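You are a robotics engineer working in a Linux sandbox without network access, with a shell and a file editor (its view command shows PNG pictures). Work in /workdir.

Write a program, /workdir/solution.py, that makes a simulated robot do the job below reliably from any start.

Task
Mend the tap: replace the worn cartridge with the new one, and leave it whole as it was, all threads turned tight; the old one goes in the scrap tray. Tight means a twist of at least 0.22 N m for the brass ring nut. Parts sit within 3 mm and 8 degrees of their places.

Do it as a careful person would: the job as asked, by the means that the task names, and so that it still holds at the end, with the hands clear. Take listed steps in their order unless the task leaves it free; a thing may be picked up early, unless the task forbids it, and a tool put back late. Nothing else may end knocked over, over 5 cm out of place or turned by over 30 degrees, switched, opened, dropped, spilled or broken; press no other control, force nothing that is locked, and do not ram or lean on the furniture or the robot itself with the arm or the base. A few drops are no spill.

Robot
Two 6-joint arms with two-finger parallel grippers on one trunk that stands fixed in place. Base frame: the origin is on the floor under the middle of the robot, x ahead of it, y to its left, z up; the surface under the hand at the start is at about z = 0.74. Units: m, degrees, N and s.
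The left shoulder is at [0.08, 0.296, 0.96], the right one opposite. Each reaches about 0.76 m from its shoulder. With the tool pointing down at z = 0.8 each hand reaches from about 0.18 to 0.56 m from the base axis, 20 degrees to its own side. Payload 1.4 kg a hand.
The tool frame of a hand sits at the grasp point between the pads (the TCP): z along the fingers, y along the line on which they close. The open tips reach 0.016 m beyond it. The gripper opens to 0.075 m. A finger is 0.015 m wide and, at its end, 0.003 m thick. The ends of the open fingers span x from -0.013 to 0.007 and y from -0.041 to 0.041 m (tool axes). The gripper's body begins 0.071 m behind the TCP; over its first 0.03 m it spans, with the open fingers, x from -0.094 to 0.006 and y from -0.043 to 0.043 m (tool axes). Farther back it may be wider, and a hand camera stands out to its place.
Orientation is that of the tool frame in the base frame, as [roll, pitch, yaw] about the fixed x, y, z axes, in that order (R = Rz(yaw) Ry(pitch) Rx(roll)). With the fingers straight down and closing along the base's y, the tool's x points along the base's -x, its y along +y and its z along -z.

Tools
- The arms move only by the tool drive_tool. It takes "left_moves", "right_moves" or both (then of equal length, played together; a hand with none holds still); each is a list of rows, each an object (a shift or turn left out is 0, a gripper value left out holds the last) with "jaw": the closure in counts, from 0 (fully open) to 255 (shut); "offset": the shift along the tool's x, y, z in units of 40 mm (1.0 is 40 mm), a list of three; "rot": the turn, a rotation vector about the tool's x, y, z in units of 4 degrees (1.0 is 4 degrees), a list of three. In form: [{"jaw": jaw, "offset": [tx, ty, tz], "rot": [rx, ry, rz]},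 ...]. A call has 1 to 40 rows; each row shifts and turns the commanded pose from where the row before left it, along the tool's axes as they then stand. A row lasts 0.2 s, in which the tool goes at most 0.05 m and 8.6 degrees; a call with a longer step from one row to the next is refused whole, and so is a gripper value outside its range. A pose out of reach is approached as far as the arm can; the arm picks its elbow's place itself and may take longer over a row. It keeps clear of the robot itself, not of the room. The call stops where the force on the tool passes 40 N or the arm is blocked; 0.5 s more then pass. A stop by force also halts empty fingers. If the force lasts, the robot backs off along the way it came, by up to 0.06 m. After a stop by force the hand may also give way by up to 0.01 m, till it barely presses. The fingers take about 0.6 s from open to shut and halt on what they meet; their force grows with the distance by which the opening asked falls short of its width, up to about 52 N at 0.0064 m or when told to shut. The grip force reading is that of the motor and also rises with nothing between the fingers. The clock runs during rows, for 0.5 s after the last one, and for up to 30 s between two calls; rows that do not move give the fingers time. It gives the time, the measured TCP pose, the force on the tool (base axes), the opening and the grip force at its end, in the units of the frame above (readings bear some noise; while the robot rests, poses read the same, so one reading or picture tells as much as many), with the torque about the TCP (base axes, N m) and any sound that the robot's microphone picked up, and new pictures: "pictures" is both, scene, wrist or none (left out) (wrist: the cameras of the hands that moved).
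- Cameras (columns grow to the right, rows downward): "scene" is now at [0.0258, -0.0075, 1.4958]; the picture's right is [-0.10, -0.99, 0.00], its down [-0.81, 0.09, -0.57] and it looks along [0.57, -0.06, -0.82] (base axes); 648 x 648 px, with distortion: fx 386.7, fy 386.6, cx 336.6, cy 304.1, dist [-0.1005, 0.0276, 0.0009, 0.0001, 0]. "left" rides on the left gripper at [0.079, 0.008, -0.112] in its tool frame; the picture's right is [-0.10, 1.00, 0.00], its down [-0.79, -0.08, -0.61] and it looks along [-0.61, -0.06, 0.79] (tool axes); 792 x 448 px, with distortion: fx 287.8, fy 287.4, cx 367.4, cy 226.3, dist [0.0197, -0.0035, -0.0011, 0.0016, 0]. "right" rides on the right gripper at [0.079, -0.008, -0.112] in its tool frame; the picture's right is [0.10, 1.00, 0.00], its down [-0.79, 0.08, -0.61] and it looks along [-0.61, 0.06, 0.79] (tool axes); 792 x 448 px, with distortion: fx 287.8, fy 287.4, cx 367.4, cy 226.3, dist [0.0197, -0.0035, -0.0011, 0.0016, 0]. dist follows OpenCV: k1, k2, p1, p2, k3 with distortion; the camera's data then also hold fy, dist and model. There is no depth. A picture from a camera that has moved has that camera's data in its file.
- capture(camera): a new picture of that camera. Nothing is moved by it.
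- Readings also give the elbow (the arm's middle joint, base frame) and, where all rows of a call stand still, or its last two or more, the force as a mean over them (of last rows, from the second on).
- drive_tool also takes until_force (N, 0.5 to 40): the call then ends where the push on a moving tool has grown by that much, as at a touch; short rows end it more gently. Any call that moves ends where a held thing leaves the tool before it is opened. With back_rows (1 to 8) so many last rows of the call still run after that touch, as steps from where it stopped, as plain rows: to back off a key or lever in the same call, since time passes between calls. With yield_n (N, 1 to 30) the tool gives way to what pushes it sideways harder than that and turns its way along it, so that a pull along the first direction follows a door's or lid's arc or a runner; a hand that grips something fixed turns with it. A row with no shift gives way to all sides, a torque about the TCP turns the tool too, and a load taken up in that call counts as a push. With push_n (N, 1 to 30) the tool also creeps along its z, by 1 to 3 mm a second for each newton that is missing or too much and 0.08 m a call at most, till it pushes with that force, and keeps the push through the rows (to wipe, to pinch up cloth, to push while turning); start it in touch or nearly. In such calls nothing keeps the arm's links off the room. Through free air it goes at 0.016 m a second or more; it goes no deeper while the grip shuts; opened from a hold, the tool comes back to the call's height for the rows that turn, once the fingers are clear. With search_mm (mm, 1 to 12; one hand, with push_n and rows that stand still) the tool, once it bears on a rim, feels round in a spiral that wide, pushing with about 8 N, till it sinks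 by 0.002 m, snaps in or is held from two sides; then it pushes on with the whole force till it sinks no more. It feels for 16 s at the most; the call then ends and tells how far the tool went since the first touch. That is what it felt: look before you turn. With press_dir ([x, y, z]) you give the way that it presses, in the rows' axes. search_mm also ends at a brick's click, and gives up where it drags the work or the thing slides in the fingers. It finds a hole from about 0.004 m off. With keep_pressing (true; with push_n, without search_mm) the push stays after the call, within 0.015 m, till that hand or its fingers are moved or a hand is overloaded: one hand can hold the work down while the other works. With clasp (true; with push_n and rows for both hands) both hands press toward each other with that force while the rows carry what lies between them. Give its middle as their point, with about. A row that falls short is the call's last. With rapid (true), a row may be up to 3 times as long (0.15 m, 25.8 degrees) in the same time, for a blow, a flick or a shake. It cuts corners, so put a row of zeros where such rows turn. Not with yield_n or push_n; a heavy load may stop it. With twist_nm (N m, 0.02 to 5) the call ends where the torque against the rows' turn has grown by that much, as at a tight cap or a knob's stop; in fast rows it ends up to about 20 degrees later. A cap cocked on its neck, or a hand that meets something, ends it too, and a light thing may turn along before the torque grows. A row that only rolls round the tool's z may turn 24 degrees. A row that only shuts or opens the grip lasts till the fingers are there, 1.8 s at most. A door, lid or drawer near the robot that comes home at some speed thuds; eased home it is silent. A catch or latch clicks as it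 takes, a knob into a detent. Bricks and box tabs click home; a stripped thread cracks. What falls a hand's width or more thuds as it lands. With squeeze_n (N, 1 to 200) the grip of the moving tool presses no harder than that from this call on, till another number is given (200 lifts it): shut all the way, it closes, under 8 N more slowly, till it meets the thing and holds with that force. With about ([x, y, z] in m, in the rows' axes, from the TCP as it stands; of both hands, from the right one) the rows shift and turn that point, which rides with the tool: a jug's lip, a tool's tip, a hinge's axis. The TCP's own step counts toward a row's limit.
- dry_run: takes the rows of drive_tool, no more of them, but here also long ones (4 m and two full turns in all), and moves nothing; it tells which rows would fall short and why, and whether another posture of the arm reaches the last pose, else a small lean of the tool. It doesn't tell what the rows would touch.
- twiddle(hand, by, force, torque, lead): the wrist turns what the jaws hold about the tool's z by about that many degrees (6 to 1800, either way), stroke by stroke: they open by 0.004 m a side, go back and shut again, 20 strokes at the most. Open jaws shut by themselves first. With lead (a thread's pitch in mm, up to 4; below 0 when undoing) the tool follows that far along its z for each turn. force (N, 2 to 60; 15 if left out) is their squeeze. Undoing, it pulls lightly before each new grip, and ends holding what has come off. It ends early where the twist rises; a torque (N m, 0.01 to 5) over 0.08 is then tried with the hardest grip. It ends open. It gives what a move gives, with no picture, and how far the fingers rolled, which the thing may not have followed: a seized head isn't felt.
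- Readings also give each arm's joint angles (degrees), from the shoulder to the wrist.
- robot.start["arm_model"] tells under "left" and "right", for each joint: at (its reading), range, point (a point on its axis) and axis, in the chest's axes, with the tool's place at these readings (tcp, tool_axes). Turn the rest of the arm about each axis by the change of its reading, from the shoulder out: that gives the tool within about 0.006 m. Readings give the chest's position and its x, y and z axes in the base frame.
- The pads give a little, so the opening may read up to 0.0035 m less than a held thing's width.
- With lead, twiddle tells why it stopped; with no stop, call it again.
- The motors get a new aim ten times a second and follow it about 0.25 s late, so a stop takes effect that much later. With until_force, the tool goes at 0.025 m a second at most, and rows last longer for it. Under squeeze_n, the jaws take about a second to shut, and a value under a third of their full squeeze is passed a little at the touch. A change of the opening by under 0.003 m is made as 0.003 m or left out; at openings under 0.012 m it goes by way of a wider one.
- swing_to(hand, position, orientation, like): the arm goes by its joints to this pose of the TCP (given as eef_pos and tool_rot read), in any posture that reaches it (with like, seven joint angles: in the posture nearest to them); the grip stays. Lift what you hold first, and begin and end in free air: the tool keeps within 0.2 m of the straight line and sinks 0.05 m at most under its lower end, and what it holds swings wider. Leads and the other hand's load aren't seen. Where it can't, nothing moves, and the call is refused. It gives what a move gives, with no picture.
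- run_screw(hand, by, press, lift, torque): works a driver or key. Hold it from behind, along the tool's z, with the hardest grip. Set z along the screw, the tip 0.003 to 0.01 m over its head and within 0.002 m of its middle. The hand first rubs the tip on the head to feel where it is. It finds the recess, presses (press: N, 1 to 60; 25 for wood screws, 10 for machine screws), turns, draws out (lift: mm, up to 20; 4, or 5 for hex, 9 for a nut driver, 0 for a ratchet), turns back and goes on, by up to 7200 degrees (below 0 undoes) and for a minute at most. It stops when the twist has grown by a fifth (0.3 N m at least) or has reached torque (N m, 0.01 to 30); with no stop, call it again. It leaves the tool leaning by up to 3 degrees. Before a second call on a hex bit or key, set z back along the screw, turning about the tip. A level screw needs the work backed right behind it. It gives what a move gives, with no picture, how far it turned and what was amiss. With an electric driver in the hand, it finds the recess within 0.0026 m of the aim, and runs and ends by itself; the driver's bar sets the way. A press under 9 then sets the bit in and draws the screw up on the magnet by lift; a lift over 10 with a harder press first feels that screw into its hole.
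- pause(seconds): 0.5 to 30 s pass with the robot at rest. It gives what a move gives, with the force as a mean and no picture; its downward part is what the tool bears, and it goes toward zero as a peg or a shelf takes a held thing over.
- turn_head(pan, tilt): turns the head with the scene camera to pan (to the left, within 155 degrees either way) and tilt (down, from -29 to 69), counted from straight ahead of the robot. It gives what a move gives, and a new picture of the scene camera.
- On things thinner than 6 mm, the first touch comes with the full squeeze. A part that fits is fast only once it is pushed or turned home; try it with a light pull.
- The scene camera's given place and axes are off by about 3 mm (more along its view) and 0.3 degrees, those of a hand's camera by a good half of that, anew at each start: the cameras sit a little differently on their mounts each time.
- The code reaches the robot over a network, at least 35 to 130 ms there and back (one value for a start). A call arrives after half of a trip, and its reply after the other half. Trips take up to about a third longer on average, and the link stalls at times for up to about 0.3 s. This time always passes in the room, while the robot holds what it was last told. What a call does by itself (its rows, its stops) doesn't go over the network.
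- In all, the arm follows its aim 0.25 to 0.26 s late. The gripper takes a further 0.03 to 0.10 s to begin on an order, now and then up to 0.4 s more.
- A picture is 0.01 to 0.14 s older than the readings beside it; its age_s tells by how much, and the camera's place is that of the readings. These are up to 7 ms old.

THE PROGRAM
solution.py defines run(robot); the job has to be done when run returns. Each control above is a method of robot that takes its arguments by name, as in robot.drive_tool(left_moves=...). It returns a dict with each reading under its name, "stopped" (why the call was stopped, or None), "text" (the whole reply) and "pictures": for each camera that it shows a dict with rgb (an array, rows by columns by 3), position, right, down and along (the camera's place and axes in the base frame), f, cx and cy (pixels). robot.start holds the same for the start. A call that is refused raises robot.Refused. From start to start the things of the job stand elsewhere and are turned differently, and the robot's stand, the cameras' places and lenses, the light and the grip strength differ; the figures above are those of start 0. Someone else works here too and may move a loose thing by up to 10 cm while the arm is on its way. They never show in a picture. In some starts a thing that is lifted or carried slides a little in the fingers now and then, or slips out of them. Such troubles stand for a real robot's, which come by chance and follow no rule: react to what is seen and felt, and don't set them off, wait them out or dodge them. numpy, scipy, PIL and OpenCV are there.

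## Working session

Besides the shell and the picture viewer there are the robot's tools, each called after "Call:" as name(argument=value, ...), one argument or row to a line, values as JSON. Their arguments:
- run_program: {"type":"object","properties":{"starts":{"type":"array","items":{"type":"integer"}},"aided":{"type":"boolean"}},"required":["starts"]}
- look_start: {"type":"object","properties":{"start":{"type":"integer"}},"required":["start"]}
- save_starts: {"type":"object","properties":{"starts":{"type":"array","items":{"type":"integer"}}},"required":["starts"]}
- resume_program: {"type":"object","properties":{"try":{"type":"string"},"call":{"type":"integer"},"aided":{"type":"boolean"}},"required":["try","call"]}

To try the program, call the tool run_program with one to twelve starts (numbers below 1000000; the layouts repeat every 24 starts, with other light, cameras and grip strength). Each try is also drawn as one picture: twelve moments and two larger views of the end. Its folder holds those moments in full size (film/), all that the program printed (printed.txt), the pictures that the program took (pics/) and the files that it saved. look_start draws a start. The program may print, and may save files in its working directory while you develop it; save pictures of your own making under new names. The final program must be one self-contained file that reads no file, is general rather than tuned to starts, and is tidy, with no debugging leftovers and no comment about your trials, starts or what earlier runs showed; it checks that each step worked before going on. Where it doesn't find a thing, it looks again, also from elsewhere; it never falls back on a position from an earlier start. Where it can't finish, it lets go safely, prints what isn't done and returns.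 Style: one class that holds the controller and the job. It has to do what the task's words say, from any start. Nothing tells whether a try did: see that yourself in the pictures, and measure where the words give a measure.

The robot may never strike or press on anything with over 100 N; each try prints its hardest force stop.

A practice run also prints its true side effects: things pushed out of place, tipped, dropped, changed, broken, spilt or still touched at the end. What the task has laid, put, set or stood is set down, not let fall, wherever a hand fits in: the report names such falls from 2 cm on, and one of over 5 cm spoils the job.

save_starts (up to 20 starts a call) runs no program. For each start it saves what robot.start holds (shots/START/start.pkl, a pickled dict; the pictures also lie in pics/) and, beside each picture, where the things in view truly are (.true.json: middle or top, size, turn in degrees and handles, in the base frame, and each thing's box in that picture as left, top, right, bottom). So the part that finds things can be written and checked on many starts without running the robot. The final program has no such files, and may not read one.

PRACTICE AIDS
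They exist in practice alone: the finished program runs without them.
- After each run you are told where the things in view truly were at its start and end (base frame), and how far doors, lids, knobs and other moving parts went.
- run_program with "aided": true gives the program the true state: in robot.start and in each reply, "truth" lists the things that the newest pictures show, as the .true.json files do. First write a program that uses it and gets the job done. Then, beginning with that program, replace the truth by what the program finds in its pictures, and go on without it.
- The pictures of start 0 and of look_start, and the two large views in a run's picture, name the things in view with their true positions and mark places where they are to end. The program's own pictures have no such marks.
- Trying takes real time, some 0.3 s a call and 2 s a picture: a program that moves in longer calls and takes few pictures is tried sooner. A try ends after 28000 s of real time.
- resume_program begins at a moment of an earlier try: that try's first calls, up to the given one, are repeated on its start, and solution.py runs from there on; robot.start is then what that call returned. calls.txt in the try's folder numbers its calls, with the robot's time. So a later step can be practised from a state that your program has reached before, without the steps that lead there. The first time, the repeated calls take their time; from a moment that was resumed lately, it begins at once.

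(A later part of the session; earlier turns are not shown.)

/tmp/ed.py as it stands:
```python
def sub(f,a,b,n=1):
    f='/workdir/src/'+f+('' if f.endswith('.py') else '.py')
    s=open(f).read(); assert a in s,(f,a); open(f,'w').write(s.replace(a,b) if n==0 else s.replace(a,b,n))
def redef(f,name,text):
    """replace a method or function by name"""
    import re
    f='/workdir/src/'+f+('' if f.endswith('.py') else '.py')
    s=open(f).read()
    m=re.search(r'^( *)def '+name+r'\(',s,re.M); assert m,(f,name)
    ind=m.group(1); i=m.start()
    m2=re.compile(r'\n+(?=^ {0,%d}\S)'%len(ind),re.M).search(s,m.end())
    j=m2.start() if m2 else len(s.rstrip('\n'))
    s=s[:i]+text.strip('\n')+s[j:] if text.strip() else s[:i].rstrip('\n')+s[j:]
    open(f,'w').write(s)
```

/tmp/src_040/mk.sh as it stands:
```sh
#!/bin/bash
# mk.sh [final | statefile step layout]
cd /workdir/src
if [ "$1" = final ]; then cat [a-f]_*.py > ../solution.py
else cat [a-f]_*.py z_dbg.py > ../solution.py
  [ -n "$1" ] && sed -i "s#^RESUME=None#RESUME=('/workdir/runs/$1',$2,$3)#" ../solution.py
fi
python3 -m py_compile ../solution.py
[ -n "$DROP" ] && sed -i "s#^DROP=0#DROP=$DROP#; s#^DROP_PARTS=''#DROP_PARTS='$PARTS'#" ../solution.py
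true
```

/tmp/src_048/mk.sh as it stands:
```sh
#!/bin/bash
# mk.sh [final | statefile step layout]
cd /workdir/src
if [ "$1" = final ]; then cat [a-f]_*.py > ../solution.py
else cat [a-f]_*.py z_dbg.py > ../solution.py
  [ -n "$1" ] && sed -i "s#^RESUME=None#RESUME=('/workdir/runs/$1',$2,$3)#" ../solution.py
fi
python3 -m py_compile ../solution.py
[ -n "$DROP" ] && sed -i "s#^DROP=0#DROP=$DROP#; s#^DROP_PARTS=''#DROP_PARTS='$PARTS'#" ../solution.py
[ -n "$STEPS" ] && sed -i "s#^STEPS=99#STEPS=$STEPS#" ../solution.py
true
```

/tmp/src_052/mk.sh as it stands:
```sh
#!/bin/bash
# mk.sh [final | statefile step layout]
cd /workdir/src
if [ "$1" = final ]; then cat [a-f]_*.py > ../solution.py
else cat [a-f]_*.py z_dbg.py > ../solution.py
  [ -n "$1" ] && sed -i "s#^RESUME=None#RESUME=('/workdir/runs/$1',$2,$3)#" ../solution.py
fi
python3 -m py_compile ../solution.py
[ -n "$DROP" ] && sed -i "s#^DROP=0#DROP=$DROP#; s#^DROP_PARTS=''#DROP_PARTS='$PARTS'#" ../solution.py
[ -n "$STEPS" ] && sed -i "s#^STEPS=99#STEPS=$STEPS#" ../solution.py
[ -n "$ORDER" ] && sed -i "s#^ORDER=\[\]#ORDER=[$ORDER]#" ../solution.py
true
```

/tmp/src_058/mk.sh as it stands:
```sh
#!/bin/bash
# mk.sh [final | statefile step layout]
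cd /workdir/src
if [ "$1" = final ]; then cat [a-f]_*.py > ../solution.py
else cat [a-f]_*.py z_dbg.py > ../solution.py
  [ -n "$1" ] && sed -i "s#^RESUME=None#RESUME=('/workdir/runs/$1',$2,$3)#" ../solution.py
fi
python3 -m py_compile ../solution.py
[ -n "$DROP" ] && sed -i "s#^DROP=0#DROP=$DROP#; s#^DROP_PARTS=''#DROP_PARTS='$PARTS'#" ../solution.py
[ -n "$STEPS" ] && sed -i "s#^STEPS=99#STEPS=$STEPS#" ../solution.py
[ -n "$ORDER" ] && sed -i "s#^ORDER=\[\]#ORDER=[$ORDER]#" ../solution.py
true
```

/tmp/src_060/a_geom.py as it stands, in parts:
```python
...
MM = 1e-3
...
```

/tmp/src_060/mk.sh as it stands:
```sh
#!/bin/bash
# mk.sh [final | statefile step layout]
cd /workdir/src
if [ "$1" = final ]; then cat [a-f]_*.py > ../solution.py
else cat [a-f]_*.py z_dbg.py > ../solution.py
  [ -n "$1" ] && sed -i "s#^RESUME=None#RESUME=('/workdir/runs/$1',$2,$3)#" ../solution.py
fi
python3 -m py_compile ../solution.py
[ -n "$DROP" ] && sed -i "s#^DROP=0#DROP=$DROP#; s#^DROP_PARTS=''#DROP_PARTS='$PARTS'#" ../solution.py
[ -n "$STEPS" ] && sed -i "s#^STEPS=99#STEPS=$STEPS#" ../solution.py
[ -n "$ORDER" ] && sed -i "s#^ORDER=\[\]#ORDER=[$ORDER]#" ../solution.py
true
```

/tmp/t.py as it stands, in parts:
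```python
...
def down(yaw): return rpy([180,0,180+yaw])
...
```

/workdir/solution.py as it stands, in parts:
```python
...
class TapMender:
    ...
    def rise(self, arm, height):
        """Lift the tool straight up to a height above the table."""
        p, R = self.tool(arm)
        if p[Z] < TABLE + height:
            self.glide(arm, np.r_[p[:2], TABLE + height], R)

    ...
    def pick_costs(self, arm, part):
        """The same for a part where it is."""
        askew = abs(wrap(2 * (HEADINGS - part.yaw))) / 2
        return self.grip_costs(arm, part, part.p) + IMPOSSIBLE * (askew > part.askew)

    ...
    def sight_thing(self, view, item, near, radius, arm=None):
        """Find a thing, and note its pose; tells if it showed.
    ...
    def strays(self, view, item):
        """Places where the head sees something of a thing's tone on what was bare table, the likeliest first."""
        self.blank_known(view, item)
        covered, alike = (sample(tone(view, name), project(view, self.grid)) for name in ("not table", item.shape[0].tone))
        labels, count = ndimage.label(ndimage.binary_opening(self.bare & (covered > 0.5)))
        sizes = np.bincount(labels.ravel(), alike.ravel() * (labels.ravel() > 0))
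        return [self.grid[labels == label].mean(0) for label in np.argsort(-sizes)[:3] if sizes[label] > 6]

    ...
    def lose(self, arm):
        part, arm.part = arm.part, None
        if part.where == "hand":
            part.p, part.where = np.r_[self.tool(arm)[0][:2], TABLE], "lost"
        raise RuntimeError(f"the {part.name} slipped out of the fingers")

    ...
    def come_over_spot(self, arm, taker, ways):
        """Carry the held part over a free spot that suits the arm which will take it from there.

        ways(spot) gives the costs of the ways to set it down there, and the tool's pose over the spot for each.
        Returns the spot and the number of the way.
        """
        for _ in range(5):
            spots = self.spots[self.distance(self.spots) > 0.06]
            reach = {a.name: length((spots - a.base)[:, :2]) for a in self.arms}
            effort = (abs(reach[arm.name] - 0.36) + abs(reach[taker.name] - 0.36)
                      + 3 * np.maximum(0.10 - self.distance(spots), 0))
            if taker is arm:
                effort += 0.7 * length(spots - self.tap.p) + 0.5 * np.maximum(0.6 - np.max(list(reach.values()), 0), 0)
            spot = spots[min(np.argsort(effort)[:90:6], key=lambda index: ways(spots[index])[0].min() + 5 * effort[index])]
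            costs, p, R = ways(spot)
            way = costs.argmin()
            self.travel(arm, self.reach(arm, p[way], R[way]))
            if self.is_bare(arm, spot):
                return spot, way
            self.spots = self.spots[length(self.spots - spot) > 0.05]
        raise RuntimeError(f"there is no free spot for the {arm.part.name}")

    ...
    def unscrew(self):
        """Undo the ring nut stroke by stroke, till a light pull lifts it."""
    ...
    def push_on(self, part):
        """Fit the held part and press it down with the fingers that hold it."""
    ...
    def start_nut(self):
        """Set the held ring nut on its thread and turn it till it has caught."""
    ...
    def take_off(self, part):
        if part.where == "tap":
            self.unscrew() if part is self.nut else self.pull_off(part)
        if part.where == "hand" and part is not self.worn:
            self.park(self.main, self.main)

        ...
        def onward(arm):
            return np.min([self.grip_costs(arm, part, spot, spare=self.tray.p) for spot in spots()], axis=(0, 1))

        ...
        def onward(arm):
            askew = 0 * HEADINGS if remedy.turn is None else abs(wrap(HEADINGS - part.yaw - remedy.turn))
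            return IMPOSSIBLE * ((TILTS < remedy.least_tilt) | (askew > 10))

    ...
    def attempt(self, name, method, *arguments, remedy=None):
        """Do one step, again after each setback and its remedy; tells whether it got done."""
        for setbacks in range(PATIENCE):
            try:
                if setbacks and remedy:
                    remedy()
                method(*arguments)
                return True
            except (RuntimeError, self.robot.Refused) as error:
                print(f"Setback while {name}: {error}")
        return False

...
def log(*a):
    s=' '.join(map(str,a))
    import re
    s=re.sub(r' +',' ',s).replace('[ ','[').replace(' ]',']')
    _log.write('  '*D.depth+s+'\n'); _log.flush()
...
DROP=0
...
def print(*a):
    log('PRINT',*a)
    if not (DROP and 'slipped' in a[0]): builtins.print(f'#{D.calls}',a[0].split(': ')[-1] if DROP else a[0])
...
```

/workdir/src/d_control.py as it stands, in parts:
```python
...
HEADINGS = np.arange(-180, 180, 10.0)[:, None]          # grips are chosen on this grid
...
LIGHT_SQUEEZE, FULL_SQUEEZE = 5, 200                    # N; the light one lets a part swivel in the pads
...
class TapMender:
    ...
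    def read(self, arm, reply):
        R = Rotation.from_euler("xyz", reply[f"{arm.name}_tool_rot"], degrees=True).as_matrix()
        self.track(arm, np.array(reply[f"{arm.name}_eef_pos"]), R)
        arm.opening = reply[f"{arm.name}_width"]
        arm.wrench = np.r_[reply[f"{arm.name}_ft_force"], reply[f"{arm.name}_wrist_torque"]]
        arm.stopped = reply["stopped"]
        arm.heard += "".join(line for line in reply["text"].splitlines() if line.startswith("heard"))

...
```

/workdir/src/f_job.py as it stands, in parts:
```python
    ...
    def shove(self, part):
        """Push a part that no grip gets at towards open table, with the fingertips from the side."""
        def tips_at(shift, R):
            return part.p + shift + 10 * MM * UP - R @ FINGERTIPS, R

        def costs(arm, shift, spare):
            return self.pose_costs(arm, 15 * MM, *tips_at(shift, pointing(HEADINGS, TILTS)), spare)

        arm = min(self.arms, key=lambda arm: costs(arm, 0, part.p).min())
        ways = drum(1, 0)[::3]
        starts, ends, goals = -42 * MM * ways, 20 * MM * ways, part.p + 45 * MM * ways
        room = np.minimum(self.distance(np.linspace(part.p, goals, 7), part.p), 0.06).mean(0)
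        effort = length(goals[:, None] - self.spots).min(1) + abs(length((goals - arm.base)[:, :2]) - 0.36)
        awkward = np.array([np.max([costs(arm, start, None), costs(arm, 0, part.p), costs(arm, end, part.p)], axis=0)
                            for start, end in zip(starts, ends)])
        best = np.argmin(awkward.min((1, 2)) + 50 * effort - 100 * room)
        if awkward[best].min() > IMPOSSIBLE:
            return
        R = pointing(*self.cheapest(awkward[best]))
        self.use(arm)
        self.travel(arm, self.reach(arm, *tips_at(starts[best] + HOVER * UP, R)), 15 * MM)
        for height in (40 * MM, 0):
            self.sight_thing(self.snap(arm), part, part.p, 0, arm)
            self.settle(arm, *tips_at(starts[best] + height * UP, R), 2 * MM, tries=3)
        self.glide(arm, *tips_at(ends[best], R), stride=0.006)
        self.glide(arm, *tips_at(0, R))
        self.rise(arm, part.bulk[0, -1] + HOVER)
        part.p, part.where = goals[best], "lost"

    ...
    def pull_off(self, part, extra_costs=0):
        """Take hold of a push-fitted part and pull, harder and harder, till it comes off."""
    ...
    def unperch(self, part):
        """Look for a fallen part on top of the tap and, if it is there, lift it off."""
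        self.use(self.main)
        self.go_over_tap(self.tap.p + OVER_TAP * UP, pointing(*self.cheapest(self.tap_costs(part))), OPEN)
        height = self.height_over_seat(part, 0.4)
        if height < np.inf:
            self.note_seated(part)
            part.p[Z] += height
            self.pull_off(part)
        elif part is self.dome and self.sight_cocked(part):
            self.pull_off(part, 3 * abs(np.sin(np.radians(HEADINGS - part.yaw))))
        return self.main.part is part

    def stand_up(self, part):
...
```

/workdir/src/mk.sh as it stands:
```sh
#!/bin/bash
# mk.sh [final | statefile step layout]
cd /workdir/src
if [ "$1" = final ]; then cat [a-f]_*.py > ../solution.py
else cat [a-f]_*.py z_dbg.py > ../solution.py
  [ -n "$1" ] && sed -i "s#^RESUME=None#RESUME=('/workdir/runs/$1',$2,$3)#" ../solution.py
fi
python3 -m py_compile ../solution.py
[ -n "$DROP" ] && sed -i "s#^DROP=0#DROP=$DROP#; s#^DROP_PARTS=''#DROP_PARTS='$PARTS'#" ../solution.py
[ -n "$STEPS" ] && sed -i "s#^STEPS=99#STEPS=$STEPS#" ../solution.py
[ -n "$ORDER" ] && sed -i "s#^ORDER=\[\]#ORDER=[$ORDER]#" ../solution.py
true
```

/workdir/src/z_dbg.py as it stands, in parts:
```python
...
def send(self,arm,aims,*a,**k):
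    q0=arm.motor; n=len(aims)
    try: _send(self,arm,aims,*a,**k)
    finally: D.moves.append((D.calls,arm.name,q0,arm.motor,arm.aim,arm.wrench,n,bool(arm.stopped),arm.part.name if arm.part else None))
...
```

```bash
cd /workdir; cat > /tmp/e1.py <<'EOF'
exec(open('/tmp/ed.py').read())
sub('f_job','-42 * MM * ways, 20 * MM * ways, part.p','-42 * MM * ways, (37 * MM - part.radius) * ways, part.p')
sub('f_job','''            self.pull_off(part, 3 * abs(np.sin(np.radians(HEADINGS - part.yaw))))
''','''            self.pull_off(part, 3 * abs(np.sin(np.radians(HEADINGS - part.yaw))))
            self.send(self.main, [], rest=3, squeeze_n=LIGHT_SQUEEZE)
''')
sub('f_job','''"""Look for a fallen part on top of the tap and, if it is there, lift it off."""''','''"""Look for a fallen part on top of the tap and, if it is there, lift it off.

        A cocked dome is held so that it can swivel upright when it is set down.
        """''')
EOF
python3 /tmp/e1.py; STEPS=1 src/mk.sh 060_start122/state_53.pkl 7 2,1
```

```text
(no output)
```

Call:
resume_program(
  try="060_start122",
  call=53,
  aided=true,
)

```text
start 122: the program ran to its end; ended at 136 s after 67 calls; force stops 0; side effects: none; picture: runs/069_start122/film.png
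truly, at the start (base frame, m): new cartridge middle [0.45, -0.106, 0.773], turned -122.0 degrees; chrome dome middle [0.54, 0.3, 0.832], turned -90.0 degrees; tap lever middle [0.54, 0.268, 0.871], turned -90.0 degrees; scrap tray top [0.492, -0.274, 0.744], turned -99.0 degrees; 60 mm tile wedge middle [0.355, -0.31, 0.746], turned -99.0 degrees; scrap tray middle [0.492, -0.274, 0.755], turned -99.0 degrees
truly, at the end (base frame, m): new cartridge middle [0.45, -0.106, 0.773], turned -122.0 degrees; brass ring nut middle [0.54, 0.3, 0.83], turned -90.0 degrees; chrome dome middle [0.54, 0.3, 0.832], turned -146.0 degrees; tap lever middle [0.42, 0.43, 0.757], turned 0.0 degrees; worn cartridge middle [0.539, 0.3, 0.838], turned -90.0 degrees; scrap tray top [0.492, -0.274, 0.744], turned -99.0 degrees; leaflet middle [0.854, 0.191, 0.873], turned -79.0 degrees
#67 Setback while fitting the dome: no grip suits the dome
#120 The tap is mended.
```

```bash
cd /workdir; STEPS=1 src/mk.sh 060_start125/state_90.pkl 7 5,1
```

```text
(no output)
```

Call:
resume_program(
  try="060_start125",
  call=90,
  aided=true,
)

```text
start 125: the program ran to its end; ended at 180 s after 81 calls; force stops 0; side effects: none; picture: runs/070_start125/film.png
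truly, at the start (base frame, m): new cartridge middle [0.607, 0.148, 0.773], turned 115.0 degrees; chrome dome middle [0.49, 0.25, 0.832], turned -90.0 degrees; tap lever middle [0.49, 0.218, 0.871], turned -90.0 degrees; scrap tray top [0.56, -0.244, 0.744], turned -123.0 degrees; 60 mm tile wedge middle [0.305, -0.36, 0.746], turned -99.0 degrees; scrap tray middle [0.56, -0.244, 0.755], turned -123.0 degrees
truly, at the end (base frame, m): new cartridge middle [0.607, 0.148, 0.773], turned 115.0 degrees; brass ring nut middle [0.49, 0.25, 0.83], turned -90.0 degrees; chrome dome middle [0.49, 0.25, 0.832], turned 7.0 degrees; tap lever middle [0.425, 0.433, 0.757], turned 20.0 degrees; worn cartridge middle [0.489, 0.25, 0.838], turned -90.0 degrees; scrap tray top [0.56, -0.244, 0.744], turned -123.0 degrees; leaflet middle [0.796, 0.076, 0.873], turned -85.0 degrees; 60 mm tile wedge middle [0.305, -0.36, 0.746], turned -99.0 degrees
#171 The tap is mended.
```

```bash
cd /workdir; rm -rf /tmp/src_070; cp -r src /tmp/src_070; src/mk.sh; grep -n "^RESUME\|^DROP\|^STEPS\|^ORDER" solution.py
```

```text
1833:DROP=0
1834:DROP_PARTS=''
1940:RESUME=None
1941:STEPS=99
1942:ORDER=[]
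```

Call:
run_program(
  starts=[128,129,130,131,132,133,134,135,136,137,138,139],
  aided=true,
)

```text
start 128: the program ran to its end; ended at 658 s after 456 calls; force stops 0; side effects: none; picture: runs/071_start128/film.png
truly, at the start (base frame, m): new cartridge middle [0.605, -0.048, 0.773], turned -107.0 degrees; chrome dome middle [0.49, 0.25, 0.832], turned -90.0 degrees; tap lever middle [0.49, 0.218, 0.871], turned -90.0 degrees; scrap tray top [0.604, -0.241, 0.744], turned -59.0 degrees; 60 mm tile wedge middle [0.305, -0.36, 0.746], turned -99.0 degrees; scrap tray middle [0.604, -0.241, 0.755], turned -59.0 degrees
truly, at the end (base frame, m): new cartridge middle [0.488, 0.25, 0.838], turned -91.0 degrees; brass ring nut middle [0.49, 0.25, 0.83], turned -30.0 degrees; chrome dome middle [0.49, 0.25, 0.832], turned -70.0 degrees; tap lever middle [0.49, 0.218, 0.871], turned -91.0 degrees; worn cartridge middle [0.6, -0.213, 0.761], turned 159.0 degrees; scrap tray top [0.604, -0.241, 0.744], turned -59.0 degrees; 60 mm tile wedge middle [0.305, -0.36, 0.746], turned -99.0 degrees
#188 Setback while scrapping the worn cartridge: the worn cartridge slipped out of the fingers
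#456 The tap is mended.

start 129: the program ran to its end; ended at 558 s after 411 calls; force stops 0; side effects: none; picture: runs/071_start129/film.png
truly, at the start (base frame, m): new cartridge middle [0.476, -0.414, 0.773], turned 31.0 degrees; chrome dome middle [0.523, -0.24, 0.832], turned -135.0 degrees; tap lever middle [0.5, -0.263, 0.871], turned -135.0 degrees; worn cartridge middle [0.522, -0.24, 0.838], turned -135.0 degrees; scrap tray top [0.373, -0.356, 0.744], turned 150.0 degrees; scrap tray middle [0.373, -0.356, 0.755], turned 150.0 degrees; 60 mm tile wedge middle [-0.039, -0.541, 0.746], turned -144.0 degrees; leaflet middle [0.601, -0.613, 0.873], turned -148.0 degrees
truly, at the end (base frame, m): new cartridge middle [0.522, -0.239, 0.838], turned -135.0 degrees; chrome dome middle [0.523, -0.24, 0.832], turned -84.0 degrees; tap lever middle [0.501, -0.264, 0.871], turned -134.0 degrees; worn cartridge middle [0.352, -0.343, 0.777], turned -155.0 degrees; scrap tray top [0.373, -0.356, 0.744], turned 150.0 degrees; 60 mm tile wedge middle [-0.039, -0.541, 0.746], turned -144.0 degrees
#411 The tap is mended.

start 130: the program ran to its end; ended at 696 s after 570 calls; force stops 0; side effects: none; picture: runs/071_start130/film.png
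truly, at the start (base frame, m): new cartridge middle [0.474, -0.022, 0.773], turned -94.0 degrees; chrome dome middle [0.49, 0.25, 0.832], turned -90.0 degrees; tap lever middle [0.49, 0.218, 0.871], turned -90.0 degrees; scrap tray top [0.629, -0.278, 0.744], turned -78.0 degrees; 60 mm tile wedge middle [0.305, -0.36, 0.746], turned -99.0 degrees; scrap tray middle [0.629, -0.278, 0.755], turned -78.0 degrees
truly, at the end (base frame, m): new cartridge middle [0.489, 0.25, 0.838], turned -91.0 degrees; brass ring nut middle [0.49, 0.25, 0.83], turned -42.0 degrees; chrome dome middle [0.49, 0.25, 0.832], turned -99.0 degrees; tap lever middle [0.488, 0.218, 0.871], turned -94.0 degrees; worn cartridge middle [0.623, -0.277, 0.762], turned 90.0 degrees; scrap tray top [0.628, -0.278, 0.744], turned -78.0 degrees; 60 mm tile wedge middle [0.305, -0.36, 0.746], turned -99.0 degrees
#172 Setback while scrapping the worn cartridge: the worn cartridge slipped out of the fingers
#190 Setback while scrapping the worn cartridge: no grip suits the worn cartridge
#570 The tap is mended.

start 131: the program ran to its end; ended at 690 s after 514 calls; force stops 0; side effects: none; picture: runs/071_start131/film.png
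truly, at the start (base frame, m): new cartridge middle [0.517, -0.02, 0.773], turned 38.0 degrees; chrome dome middle [0.49, 0.35, 0.832], turned -90.0 degrees; tap lever middle [0.49, 0.318, 0.871], turned -90.0 degrees; scrap tray top [0.324, 0.037, 0.744], turned -103.0 degrees; 60 mm tile wedge middle [0.305, -0.26, 0.746], turned -99.0 degrees; scrap tray middle [0.324, 0.037, 0.755], turned -103.0 degrees
truly, at the end (base frame, m): new cartridge middle [0.489, 0.35, 0.838], turned -90.0 degrees; chrome dome middle [0.49, 0.35, 0.832], turned -101.0 degrees; tap lever middle [0.49, 0.318, 0.871], turned -90.0 degrees; worn cartridge middle [0.323, 0.04, 0.777], turned -140.0 degrees; scrap tray top [0.324, 0.037, 0.744], turned -103.0 degrees
#514 The tap is mended.

start 132: the program ran to its end; ended at 594 s after 421 calls; force stops 0; side effects: none; picture: runs/071_start132/film.png
truly, at the start (base frame, m): new cartridge middle [0.488, 0.003, 0.773], turned -64.0 degrees; chrome dome middle [0.49, 0.3, 0.832], turned -90.0 degrees; tap lever middle [0.49, 0.268, 0.871], turned -90.0 degrees; scrap tray top [0.534, -0.126, 0.744], turned 87.0 degrees; 60 mm tile wedge middle [0.305, -0.31, 0.746], turned -99.0 degrees; scrap tray middle [0.534, -0.126, 0.755], turned 87.0 degrees
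truly, at the end (base frame, m): new cartridge middle [0.489, 0.301, 0.838], turned -89.0 degrees; brass ring nut middle [0.49, 0.3, 0.83], turned -48.0 degrees; chrome dome middle [0.49, 0.3, 0.832], turned -123.0 degrees; tap lever middle [0.49, 0.268, 0.871], turned -91.0 degrees; worn cartridge middle [0.549, -0.121, 0.777], turned -111.0 degrees; scrap tray top [0.534, -0.126, 0.744], turned 87.0 degrees; 60 mm tile wedge middle [0.305, -0.31, 0.746], turned -99.0 degrees
#421 The tap is mended.

start 133: the program ran to its end; ended at 682 s after 483 calls; force stops 0; side effects: none; picture: runs/071_start133/film.png
truly, at the start (base frame, m): new cartridge middle [0.477, 0.08, 0.773], turned 104.0 degrees; chrome dome middle [0.49, 0.35, 0.832], turned -90.0 degrees; tap lever middle [0.49, 0.318, 0.871], turned -90.0 degrees; scrap tray top [0.583, -0.059, 0.744], turned -81.0 degrees; 60 mm tile wedge middle [0.305, -0.26, 0.746], turned -99.0 degrees; scrap tray middle [0.583, -0.059, 0.755], turned -81.0 degrees
truly, at the end (base frame, m): new cartridge middle [0.488, 0.35, 0.838], turned -91.0 degrees; brass ring nut middle [0.49, 0.35, 0.83], turned 157.0 degrees; chrome dome middle [0.49, 0.35, 0.832], turned -122.0 degrees; tap lever middle [0.492, 0.317, 0.871], turned -86.0 degrees; worn cartridge middle [0.593, -0.078, 0.777], turned 150.0 degrees; scrap tray top [0.583, -0.059, 0.744], turned -81.0 degrees
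#28 Setback while taking the lever off: the lever slipped out of the fingers
#150 Setback while taking the ring nut off: the ring nut slipped out of the fingers
#171 Setback while taking the ring nut off: the ring nut slipped out of the fingers
#483 The tap is mended.

start 134: the program ran to its end; ended at 637 s after 480 calls; force stops 0; side effects: none; picture: runs/071_start134/film.png
truly, at the start (base frame, m): new cartridge middle [0.542, -0.054, 0.773], turned 64.0 degrees; chrome dome middle [0.49, 0.2, 0.832], turned -90.0 degrees; tap lever middle [0.49, 0.168, 0.871], turned -90.0 degrees; scrap tray top [0.603, -0.209, 0.744], turned -4.0 degrees; 60 mm tile wedge middle [0.305, -0.41, 0.746], turned -99.0 degrees; scrap tray middle [0.603, -0.209, 0.755], turned -4.0 degrees
truly, at the end (base frame, m): new cartridge middle [0.488, 0.2, 0.838], turned -90.0 degrees; brass ring nut middle [0.49, 0.2, 0.83], turned -35.0 degrees; chrome dome middle [0.49, 0.2, 0.832], turned -79.0 degrees; tap lever middle [0.49, 0.168, 0.871], turned -90.0 degrees; worn cartridge middle [0.581, -0.205, 0.777], turned 169.0 degrees; 60 mm tile wedge middle [0.305, -0.41, 0.746], turned -99.0 degrees
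#480 The tap is mended.

start 135: the program ran to its end; ended at 615 s after 454 calls; force stops 0; side effects: none; picture: runs/071_start135/film.png
truly, at the start (base frame, m): new cartridge middle [0.386, 0.489, 0.773], turned 79.0 degrees; chrome dome middle [0.276, 0.559, 0.832], turned -45.0 degrees; tap lever middle [0.299, 0.536, 0.871], turned -45.0 degrees; scrap tray top [0.58, 0.129, 0.744], turned -53.0 degrees; 60 mm tile wedge middle [0.576, -0.004, 0.746], turned -54.0 degrees
truly, at the end (base frame, m): new cartridge middle [0.275, 0.558, 0.838], turned -45.0 degrees; brass ring nut middle [0.276, 0.559, 0.83], turned 3.0 degrees; chrome dome middle [0.276, 0.559, 0.832], turned -76.0 degrees; tap lever middle [0.299, 0.536, 0.871], turned -45.0 degrees; worn cartridge middle [0.581, 0.127, 0.777], turned -120.0 degrees; scrap tray top [0.58, 0.13, 0.744], turned -53.0 degrees
#170 Setback while scrapping the worn cartridge: the worn cartridge slipped out of the fingers
#454 The tap is mended.

start 136: the program ran to its end; ended at 720 s after 538 calls; force stops 0; side effects: none; picture: runs/071_start136/film.png
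truly, at the start (base frame, m): new cartridge middle [0.475, -0.171, 0.773], turned -64.0 degrees; chrome dome middle [0.49, 0.25, 0.832], turned -90.0 degrees; tap lever middle [0.49, 0.218, 0.871], turned -90.0 degrees; scrap tray top [0.442, -0.299, 0.744], turned -80.0 degrees; scrap tray middle [0.442, -0.299, 0.755], turned -80.0 degrees; 60 mm tile wedge middle [0.305, -0.36, 0.746], turned -99.0 degrees
truly, at the end (base frame, m): new cartridge middle [0.488, 0.25, 0.838], turned -90.0 degrees; brass ring nut middle [0.49, 0.25, 0.83], turned -47.0 degrees; chrome dome middle [0.49, 0.25, 0.832], turned -69.0 degrees; tap lever middle [0.49, 0.218, 0.871], turned -91.0 degrees; worn cartridge middle [0.445, -0.294, 0.777], turned 169.0 degrees; scrap tray top [0.442, -0.299, 0.744], turned -80.0 degrees; 60 mm tile wedge middle [0.305, -0.36, 0.746], turned -99.0 degrees
#24 Setback while taking the lever off: the lever slipped out of the fingers
#72 Setback while taking the lever off: the lever slipped out of the fingers
#538 The tap is mended.

start 137: the program ran to its end; ended at 643 s after 311 calls; force stops 0; side effects: none; picture: runs/071_start137/film.png
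truly, at the start (base frame, m): new cartridge middle [0.459, 0.117, 0.773], turned 130.0 degrees; chrome dome middle [0.49, 0.25, 0.832], turned -90.0 degrees; tap lever middle [0.49, 0.218, 0.871], turned -90.0 degrees; scrap tray top [0.577, -0.311, 0.744], turned -61.0 degrees; 60 mm tile wedge middle [0.305, -0.36, 0.746], turned -99.0 degrees; scrap tray middle [0.577, -0.311, 0.755], turned -61.0 degrees
truly, at the end (base frame, m): new cartridge middle [0.459, 0.117, 0.773], turned 130.0 degrees; chrome dome middle [0.341, 0.528, 0.757], turned -19.0 degrees; tap lever middle [0.429, 0.434, 0.757], turned 20.0 degrees; worn cartridge middle [0.489, 0.25, 0.838], turned -90.0 degrees; scrap tray top [0.577, -0.311, 0.744], turned -61.0 degrees; 60 mm tile wedge middle [0.305, -0.36, 0.746], turned -99.0 degrees
#120 Setback while taking the ring nut off: the ring nut slipped out of the fingers
#141 Setback while taking the ring nut off: the ring nut is nowhere to be seen
#162 Setback while taking the ring nut off: the ring nut is nowhere to be seen
#183 Setback while taking the ring nut off: the ring nut is nowhere to be seen
#204 Setback while taking the ring nut off: the ring nut is nowhere to be seen
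#225 Setback while taking the ring nut off: the ring nut is nowhere to be seen
#246 Setback while taking the ring nut off: the ring nut is nowhere to be seen
#267 Setback while taking the ring nut off: the ring nut is nowhere to be seen
#288 Setback while taking the ring nut off: the ring nut is nowhere to be seen
#309 Setback while taking the ring nut off: the ring nut is nowhere to be seen
#311 Not done: taking the ring nut off; taking the worn cartridge off; scrapping the worn cartridge; fitting the new cartridge; fitting the ring nut; fitting the dome; fitting the lever

start 138: the program ran to its end; ended at 553 s after 393 calls; force stops 0; side effects: none; picture: runs/071_start138/film.png
truly, at the start (base frame, m): new cartridge middle [0.539, 0.038, 0.773], turned 75.0 degrees; chrome dome middle [0.49, 0.35, 0.832], turned -90.0 degrees; tap lever middle [0.49, 0.318, 0.871], turned -90.0 degrees; scrap tray top [0.378, -0.091, 0.744], turned -92.0 degrees; 60 mm tile wedge middle [0.305, -0.26, 0.746], turned -99.0 degrees; scrap tray middle [0.378, -0.091, 0.755], turned -92.0 degrees
truly, at the end (base frame, m): new cartridge middle [0.488, 0.35, 0.838], turned -91.0 degrees; brass ring nut middle [0.49, 0.35, 0.83], turned -52.0 degrees; chrome dome middle [0.49, 0.35, 0.832], turned -111.0 degrees; tap lever middle [0.49, 0.318, 0.871], turned -90.0 degrees; worn cartridge middle [0.378, -0.091, 0.777], turned -70.0 degrees; scrap tray top [0.378, -0.091, 0.744], turned -92.0 degrees
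#393 The tap is mended.

start 139: the program ran to its end; ended at 615 s after 456 calls; force stops 0; side effects: none; picture: runs/071_start139/film.png
truly, at the start (base frame, m): new cartridge middle [0.542, 0.05, 0.773], turned 124.0 degrees; chrome dome middle [0.49, 0.25, 0.832], turned -90.0 degrees; tap lever middle [0.49, 0.218, 0.871], turned -90.0 degrees; scrap tray top [0.609, -0.251, 0.744], turned -106.0 degrees; 60 mm tile wedge middle [0.305, -0.36, 0.746], turned -99.0 degrees; scrap tray middle [0.609, -0.251, 0.755], turned -106.0 degrees
truly, at the end (base frame, m): new cartridge middle [0.489, 0.249, 0.838], turned -91.0 degrees; brass ring nut middle [0.49, 0.25, 0.83], turned -30.0 degrees; chrome dome middle [0.49, 0.25, 0.832], turned -70.0 degrees; tap lever middle [0.49, 0.218, 0.871], turned -91.0 degrees; worn cartridge middle [0.612, -0.249, 0.777], turned 180.0 degrees; scrap tray top [0.609, -0.251, 0.744], turned -106.0 degrees; 60 mm tile wedge middle [0.305, -0.36, 0.746], turned -99.0 degrees
#456 The tap is mended.
```

```bash
cd /workdir; src/lg 071_start137 "take_off(ring" 400 | grep -n "SLIP" ; src/lg 071_start137 "take_off(ring" 400 | grep -B14 -A22 "SLIP" | cut -c1-170; ls runs/071_start137/film
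```

```text
52:    SLIP 120 [[0.4525, 0.1855, 0.9291], [0.0345, -0.564, 1.0046]]
  push(left,-12) #107 t170.8 l p[-1.4 1.9 101.1] h88 tl5.5,0.4 w45.8 F[0.7 -0.8 -11.8] Tz-0.06
  release(left,tap) #109 t172.6 l p[-0.3 2.1 100.] h88 tl5.6,0.2 w69.7 F[2.2 -0.9 0.4] Tz0.02
  wind(88.4,-101,5) #110 t178.8 l p[-1. -0.8 98.5] h-101 tl4.9,-0.3 w69.7 F[5.3 -0.1 0.3] Tz0.06
  sight_tap(left) pic 22 True [(76, 0.68)] x [0.1 -0.3 0.2 -0. -0.1 -0.1] p [-1.4 -1.1 98.4]
  settle(left,0.0015) True #113 t180.5 l p[1.2 -0.5 100.9] h-101 tl5.1,0.5 w69.7 F[5.3 -1. 0.8] Tz0.01
  grasp(left,ring nut) #114 t182.2 l p[0.7 -0.4 101.] h-101 tl5.1,0.6 w46.5 F[1.9 -1.2 -0.2] Tz-0.06
  wind(-101,88.7,5) #115 t188.4 l p[-0.5 1.7 101.7] h89 tl5.1,-0.1 w46.5 F[1.4 -1.7 -0.3] Tz-0.08
  push(left,-7) #116 t189.6 l p[-1. 1.5 108.9] h89 tl4.9,-0.3 w46.5 F[2.1 0.6 -1.6] Tz0.03
  sight_held(left) pic 23 True [(43, 0.98), (43, 0.98)] hold [3.7 -0.4 22.] x [0.3 -1.5 -1.2 0. -0. 0.5] ERR [-0.1 -0.9 -1.7] yaw 0.0 tilt 0.5/0
  sight_tap(left) pic 23 True [(97, 0.91)] x [-0.7 -0.2 -0.6 -0.1 0.1 0.] p [-3.8 3.7 168.]
   held at [-3.7 2.1 145.7] ERR [0.3 -0.9 -1.3] yaw 0.0 tilt 0.5/0
  > park(left,left) #119 t192.4
     carry zmax 188 room 27
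    !! 120 ['heard: thud', 'stopped in row 7 (left hand): the held thing left the tool; the commanded pose is now the measured one']
    SLIP 120 [[0.4525, 0.1855, 0.9291], [0.0345, -0.564, 1.0046]]
PRINT Setback while taking the ring nut off: the ring nut slipped out of the fingers
> recover() #120 t195.0
  rise(left,0.168) #121 t196.2 l p[-35.7 -64.9 188.7] h49 tl6.9,-4.6 w57.8 F[0.4 0.3 0.4] Tz0.04
  !! 122 ['heard: thud']
  rise(right,0.168) #122 t197.0 r p[-458.8 -816.3 264.6] h-96 tl10.3,-0.2 w75.0 F[1. -0.4 -1.] Tz-0.02
  > retrieve(ring nut) #122 t197.0
    > find(left,ring nut) #122 t197.0
      sight_tap(left) pic 24 True [(106, 0.96)] x [0.6 -0.4 0.2 -0.2 -0.1 0.3] p [-36.5 -64.8 188.3]
      sight_thing(ring nut,0.13,left) pic 24 False [(0, 0.0), (0, 0.0)]
      travel(left) #124 t199.8 l p[-69.7 -67.7 167.4] h-10 tl4.8,0.0 w57.8 F[-0.6 -0.4 0.7] Tz0.06
      sight_tap(left) pic 25 True [(125, 0.95)] x [-0.4 -2.4 -0.6 -0.4 0. -0.] p [-69.7 -66.8 167.4]
      sight_thing(ring nut,0.22,left) pic 25 False [(0, 0.0), (0, 0.0)]
      travel(left) #126 t202.7 l p[-44.1 -84.8 170.1] h50 tl-0.6,-0.0 w57.8 F[-4.7 1.1 -2.] Tz-0.06
      sight_tap(left) pic 26 True [(78, 0.95)] x [-1.1 -1.4 0.4 -0.2 0.1 0.2] p [-44.1 -84. 169.2]
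      sight_thing(ring nut,0.22,left) pic 26 False [(0, 0.0), (0, 0.0)]
      travel(left) #128 t208.2 l p[-43.9 -62.8 174.6] h-90 tl-5.1,-0.1 w57.8 F[-0.7 -0.3 1.8] Tz0.07
      sight_tap(left) pic 27 True [(77, 0.91)] x [0.3 -1. -0.5 -0.2 0. -0.1] p [-44.5 -62.9 174.9]
      sight_thing(ring nut,0.22,left) pic 27 False [(0, 0.0), (0, 0.0)]
      travel(left) #130 t214.7 l p[-26.9 -85.1 169.1] h90 tl-0.3,-0.1 w57.8 F[-3.1 0.1 0.7] Tz-0.01
      sight_tap(left) pic 28 True [(97, 0.97)] x [-0.3 -1.3 -0.8 -0.2 0.1 0.2] p [-27.4 -83.5 169.]
      sight_thing(ring nut,0.22,left) pic 28 False [(0, 0.0), (0, 0.0)]
      travel(left) #132 t222.1 l p[-40.2 -57.9 169.4] h-120 tl-4.8,-0.0 w57.8 F[-0.3 0.7 1.2] Tz0.05
00_0s.png
01_170s.png
02_282s.png
03_382s.png
04_441s.png
05_491s.png
06_531s.png
07_570s.png
08_590s.png
09_633s.png
10_638s.png
11_643s.png
```

View /workdir/runs/071_start137/film.png

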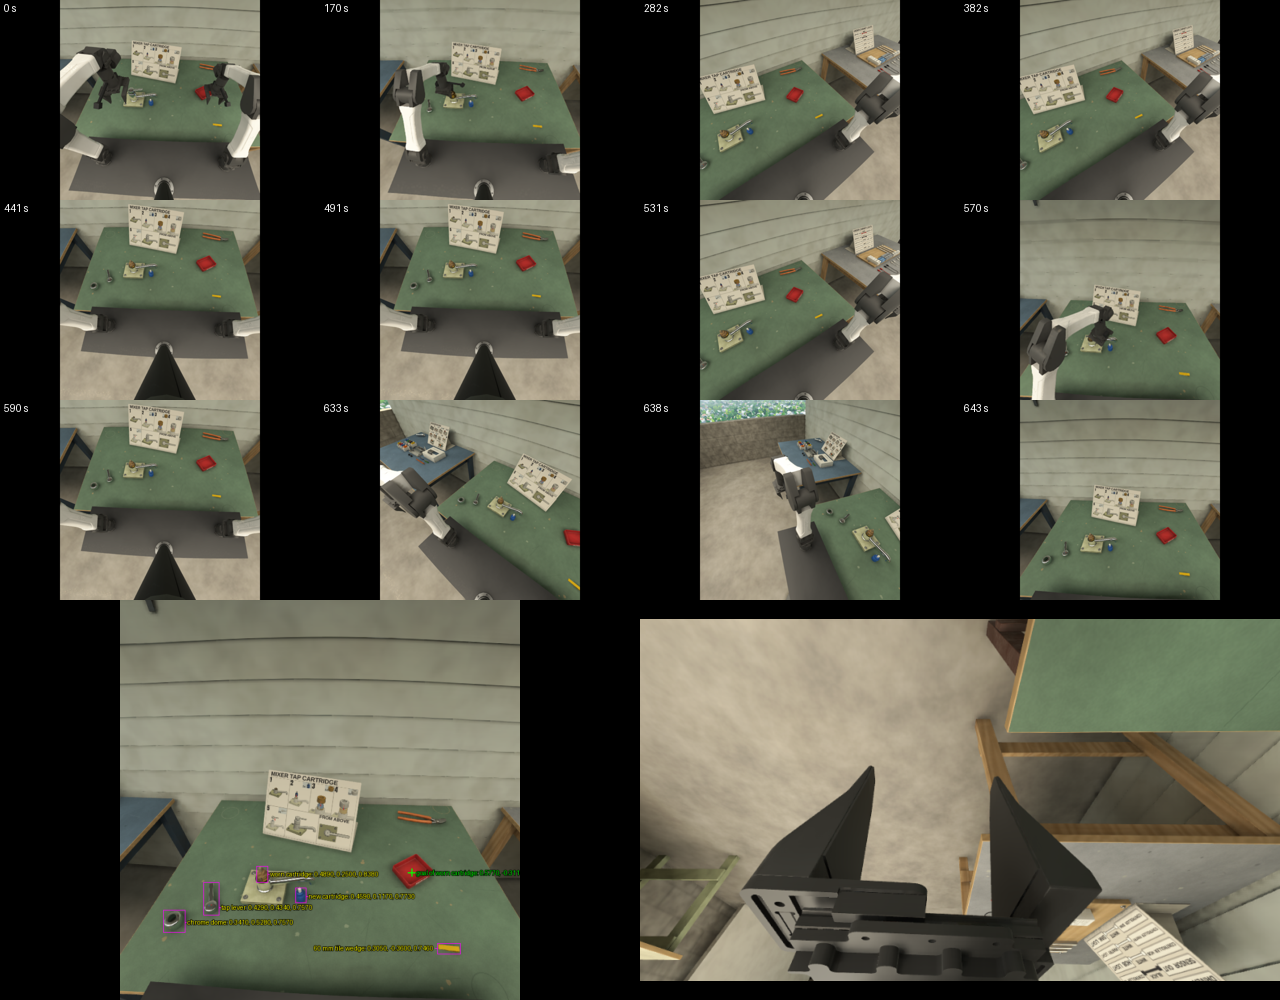

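```bash
cd /workdir; cat src/drops; cat > /tmp/sl.py <<'EOF'
import glob,re,os
for f in sorted(glob.glob('/workdir/runs/0[3-9]*_start*/log.txt')):
    d=os.path.dirname(f)
    s=open(d+'/solution.py').read()
    if not re.search(r'^DROP=0$',s,re.M) and 'DROP=' in s: continue
    if 'RESUME=None' not in s: continue
    L=open(f).read().split('\n')
    for i,l in enumerate(L):
        m=re.search(r'PRINT.*: the (.*) slipped',l)
        if not m: continue
        nxt=L[i+1:i+60]
        r=[x for x in nxt if 'rise(' in x][:2]
        ps=[re.search(r'p\[(.*?)\]',x).group(1) for x in r]
        sl=[x for x in L[max(i-3,0):i] if 'SLIP' in x]
        z=None
        if sl:
            P=eval('['+sl[0].split('[',1)[1]); P=min(P,key=lambda p:-p[0]); z=round((P[2]-0.74)*1e3)
        p=min(([float(v) for v in q.split()] for q in ps),key=lambda p:p[0]**2+p[1]**2) if ps else None
        found=[x for x in nxt if 'sight_thing('+m.group(1) in x and 'True' in x][:1]
        up=[x for x in nxt if 'unperch' in x or 'height_over' in x][:2]
        out=re.search(r'True .*\] \[(.*?)\] (-?\d+)( LYING\d)?',found[0].split('ERR')[0]) if found else None
        print(os.path.basename(d),m.group(1),'tcp z',z,'at',p and [round(v) for v in p[:2]],'->',out and (out.group(1),out.group(3)),(found[0].split('tilt')[-1] if found else ''),'perch' if any('height_over' in x and 'inf' not in x for x in up) else '')
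EOF
python3 /tmp/sl.py
```

```text
#!/usr/bin/env python3
# drops <run glob>: what became of each dropped part
exec(open('/workdir/src/lib.py').read())
import sys,re
np.set_printoptions(precision=0)
for d in sorted(glob.glob('/workdir/runs/'+sys.argv[1])):
    r=Run(os.path.basename(d)); L=open(d+'/log.txt').read().split('\n'); tap=r.looks[-1]['tap'].p
    for i,s in enumerate(L):
        m=re.search(r'Setback while (.*): the (.*) slipped',s)
        if not m: continue
        call=re.search(r'#(\d+)',L[i+1])
        pics=[int(x) for t in L[i:] for x in re.findall(r'pic (\d+)',t)]
        land=next((t for l in r.looks if pics and l['pic']>=pics[0] and (t:=truth_of(l['truth'],m[2]))),None)
        at=next((re.search(r'\[.*\]',t)[0] for t in L[max(i-4,0):i] if 'INJECT' in t),'natural')
        print(d[-11:],'#'+(call[1] if call else '?'),m[1][:6],m[2],at,'->',*(((land[0]-tap)*1e3,'yaw',round(land[1]),'tilt',land[2]) if land else ['unseen']))
    print(d[-11:],[s for s in L if 'PRINT' in s][-1][:60])
033_start17 worn cartridge tcp z None at [-238, -253] -> ('-236.1 -251.8 0.', None)  0.0/0 
033_start22 ring nut tcp z None at [-160, 12] -> ('-161.6 11.2 0.', None)  0.0/0 
034_start24 worn cartridge tcp z 115 at [-234, -228] -> ('-194.8 -203.7 0.', None)  0.0/90 
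036_start51 lever tcp z 121 at [-84, 178] -> ('-94.6 54.5 0.', None)  0.0/0 
037_start57 lever tcp z 166 at [-3, 3] -> None  
040_start70 lever tcp z 196 at [-5, 1] -> ('180.9 -70.1 0.', None)  0.0/174 
041_start72 ring nut tcp z 154 at [-5, 4] -> None  perch
041_start73 lever tcp z 104 at [-76, 175] -> ('-22.4 286.9 0.', None)  0.0/0 
042_start84 lever tcp z 102 at [-106, 161] -> ('-148. 124.3 0.', None)  0.0/174 
042_start84 ring nut tcp z 91 at [-169, 250] -> ('-167.4 250.2 0.', None)  0.0/0 
042_start86 lever tcp z 101 at [-77, 175] -> ('22.5 -56.3 18.', None)  0.0/90 
042_start86 new cartridge tcp z None at [-121, 296] -> ('-126.8 293.5 0.', None)  0.0/0 perch
042_start86 ring nut tcp z 84 at [-157, -124] -> ('-159.4 -122.9 0.', None)  0.0/0 
042_start88 ring nut tcp z 97 at [-99, 285] -> ('-91.6 289. 0.', None)  0.0/0 
042_start89 lever tcp z 212 at [-64, 170] -> ('44.9 172.3 0.', None)  0.0/174 
042_start89 lever tcp z 95 at [-126, 219] -> ('-124. 223. 0.', None)  0.0/174 
042_start93 lever tcp z 283 at [-6, 25] -> None  perch
042_start94 ring nut tcp z 102 at [-152, 23] -> ('-93.8 37. 0.', None)  0.0/0 
048_start70 lever tcp z 96 at [-141, 160] -> ('-120.5 127.2 0.', None)  0.0/0 
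048_start86 new cartridge tcp z 117 at [-141, -24] -> ('-251.2 -27.8 0.', ' LYING1')  0.0/90 
048_start89 ring nut tcp z 44 at [-156, 282] -> ('-159.2 262.1 0.', None)  0.0/0 
048_start93 ring nut tcp z 171 at [-5, 3] -> None  perch
048_start96 lever tcp z 191 at [-18, 92] -> ('-3.4 -29.4 18.', ' LYING3')  0.0/176 
048_start96 ring nut tcp z 100 at [-155, -128] -> ('-101. -72.9 0.', None)  0.0/0 
059_start116 lever tcp z 94 at [-77, 174] -> ('-95.3 185.6 0.', None)  0.0/0 
059_start118 worn cartridge tcp z 103 at [-238, -334] -> ('-244.3 -334. 0.', None)  0.0/0 
059_start118 lever tcp z 92 at [-142, 148] -> ('-142.5 154.3 0.', None)  0.0/0 
071_start128 worn cartridge tcp z 110 at [-235, -242] -> ('-272.8 -223.8 0.', ' LYING1')  0.0/90 
071_start130 worn cartridge tcp z 175 at [-73, -170] -> ('-20.2 -177. 0.', ' LYING1')  0.0/90 
071_start133 lever tcp z 202 at [-20, 45] -> ('35. 252.2 0.', ' LYING3')  0.0/90 
071_start133 ring nut tcp z 173 at [-2, 2] -> None  perch
071_start133 ring nut tcp z 138 at [-6, -1] -> None  
071_start135 worn cartridge tcp z 115 at [98, -478] -> ('97.6 -497.3 0.', None)  0.0/0 
071_start136 lever tcp z 197 at [-12, 58] -> ('-75.4 233.8 0.', ' LYING1')  0.0/174 
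071_start136 lever tcp z 116 at [-101, 185] -> ('-116.5 207.9 0.', ' LYING1')  0.0/174 
071_start137 ring nut tcp z 189 at [-36, -65] -> None  
```

```bash
cd /workdir; cat > /tmp/e1.py <<'EOF'
exec(open('/tmp/ed.py').read())
sub('e_look','labels, count = ndimage.label(ndimage.binary_opening(self.bare','labels, _ = ndimage.label(ndimage.binary_opening(self.bare')
sub('f_job','''        if part.where == "tap":
            self.unscrew() if part is self.nut else self.pull_off(part)
''','''        if part.where == "tap" and part is self.nut:
            self.unscrew()
        elif part.where == "tap":
            self.pull_off(part)
''')
sub('f_job','''        if part.where == "hand":
            self.start_nut() if part is self.nut else self.push_on(part)
''','''        if part.where == "hand" and part is self.nut:
            self.start_nut()
        elif part.where == "hand":
            self.push_on(part)
''')
sub('f_job','''        for _ in range(5):
            best = lambda arm: (self.pick_costs(arm, part) + onward(arm)).min()
''','''        def best(arm):
            return (self.pick_costs(arm, part) + onward(arm)).min()

        for _ in range(5):
''')
sub('f_job','except (RuntimeError, self.robot.Refused)','except (RuntimeError, ValueError, self.robot.Refused)')
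EOF
python3 /tmp/e1.py; src/mk.sh final; wc solution.py; awk 'length>120{print FILENAME": "FNR": "length": "$0}' src/[a-f]_*.py; python3 -m pyflakes solution.py 2>&1 | head; python3 - <<'EOF'
import ast,re,collections
s=open('/workdir/solution.py').read(); t=ast.parse(s)
names=[n.name for n in ast.walk(t) if isinstance(n,ast.FunctionDef)]+[x.id for n in t.body if isinstance(n,ast.Assign) for tt in n.targets for x in ast.walk(tt) if isinstance(x,ast.Name)]
print([n for n in names if len(re.findall(r'\b'+n+r'\b',s))<2])
for f in ast.walk(t):
    if isinstance(f,ast.FunctionDef):
        st={n.id for n in ast.walk(f) if isinstance(n,ast.Name) and isinstance(n.ctx,ast.Store)}|{a.arg for a in f.args.args}
        ld={n.id for n in ast.walk(f) if isinstance(n,ast.Name) and isinstance(n.ctx,ast.Load)}
        u=st-ld-{'_'}
        if u: print(f.name,u)
print('nodoc',[f.name for f in ast.walk(t) if isinstance(f,ast.FunctionDef) and not ast.get_docstring(f) and f.end_lineno-f.lineno>7])
EOF
```

```text
 1826 11497 90380 solution.py
src/d_control.py: 160: 123:         cost = np.maximum(length(np.diff(p, axis=0)) / stride, length(to_vector(R[1:] @ R[:-1].transpose(0, 2, 1))) / turn)
src/e_look.py: 89: 123:             fits += [(self.fit_thing(view, model, p, yaws, arm, 0.55 if arm and radius else 0.35), stance) for p in places]
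src/e_look.py: 248: 123:         covered, alike = (sample(tone(view, name), project(view, self.grid)) for name in ("not table", item.shape[0].tone))
src/f_job.py: 49: 125:         """Find a thing again: from where the hand is (then True is returned), from elsewhere, or where the head sees one."""
src/f_job.py: 60: 122:             return any(self.go_to_see(arm, near, 0.3, turn) and seen(arm, near, 0.22) for turn in (0, 60, -60, 100, -100))
src/f_job.py: 166: 123:             spot = spots[min(np.argsort(effort)[:90:6], key=lambda index: ways(spots[index])[0].min() + 5 * effort[index])]
src/f_job.py: 176: 121:         """Stand the held part on a free spot; with facing, its x is to point that way from the taker's line of reach."""
src/f_job.py: 671: 128:         steps += [(f"taking the {part.name} off", self.take_off, part) for part in (self.lever, self.dome, self.nut, self.worn)]
src/f_job.py: 673: 122:         steps += [(f"fitting the {part.name}", self.put_on, part) for part in (self.new, self.nut, self.dome, self.lever)]
python3.13: No module named pyflakes
['__init__']
shows_dot {'part'}
paced {'self'}
tool_for {'self'}
turning_costs {'arm', 'self'}
onward {'arm'}
nodoc ['lever_model', 'cartridge_model', '__init__', 'new_arm', 'release', 'mend']
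```

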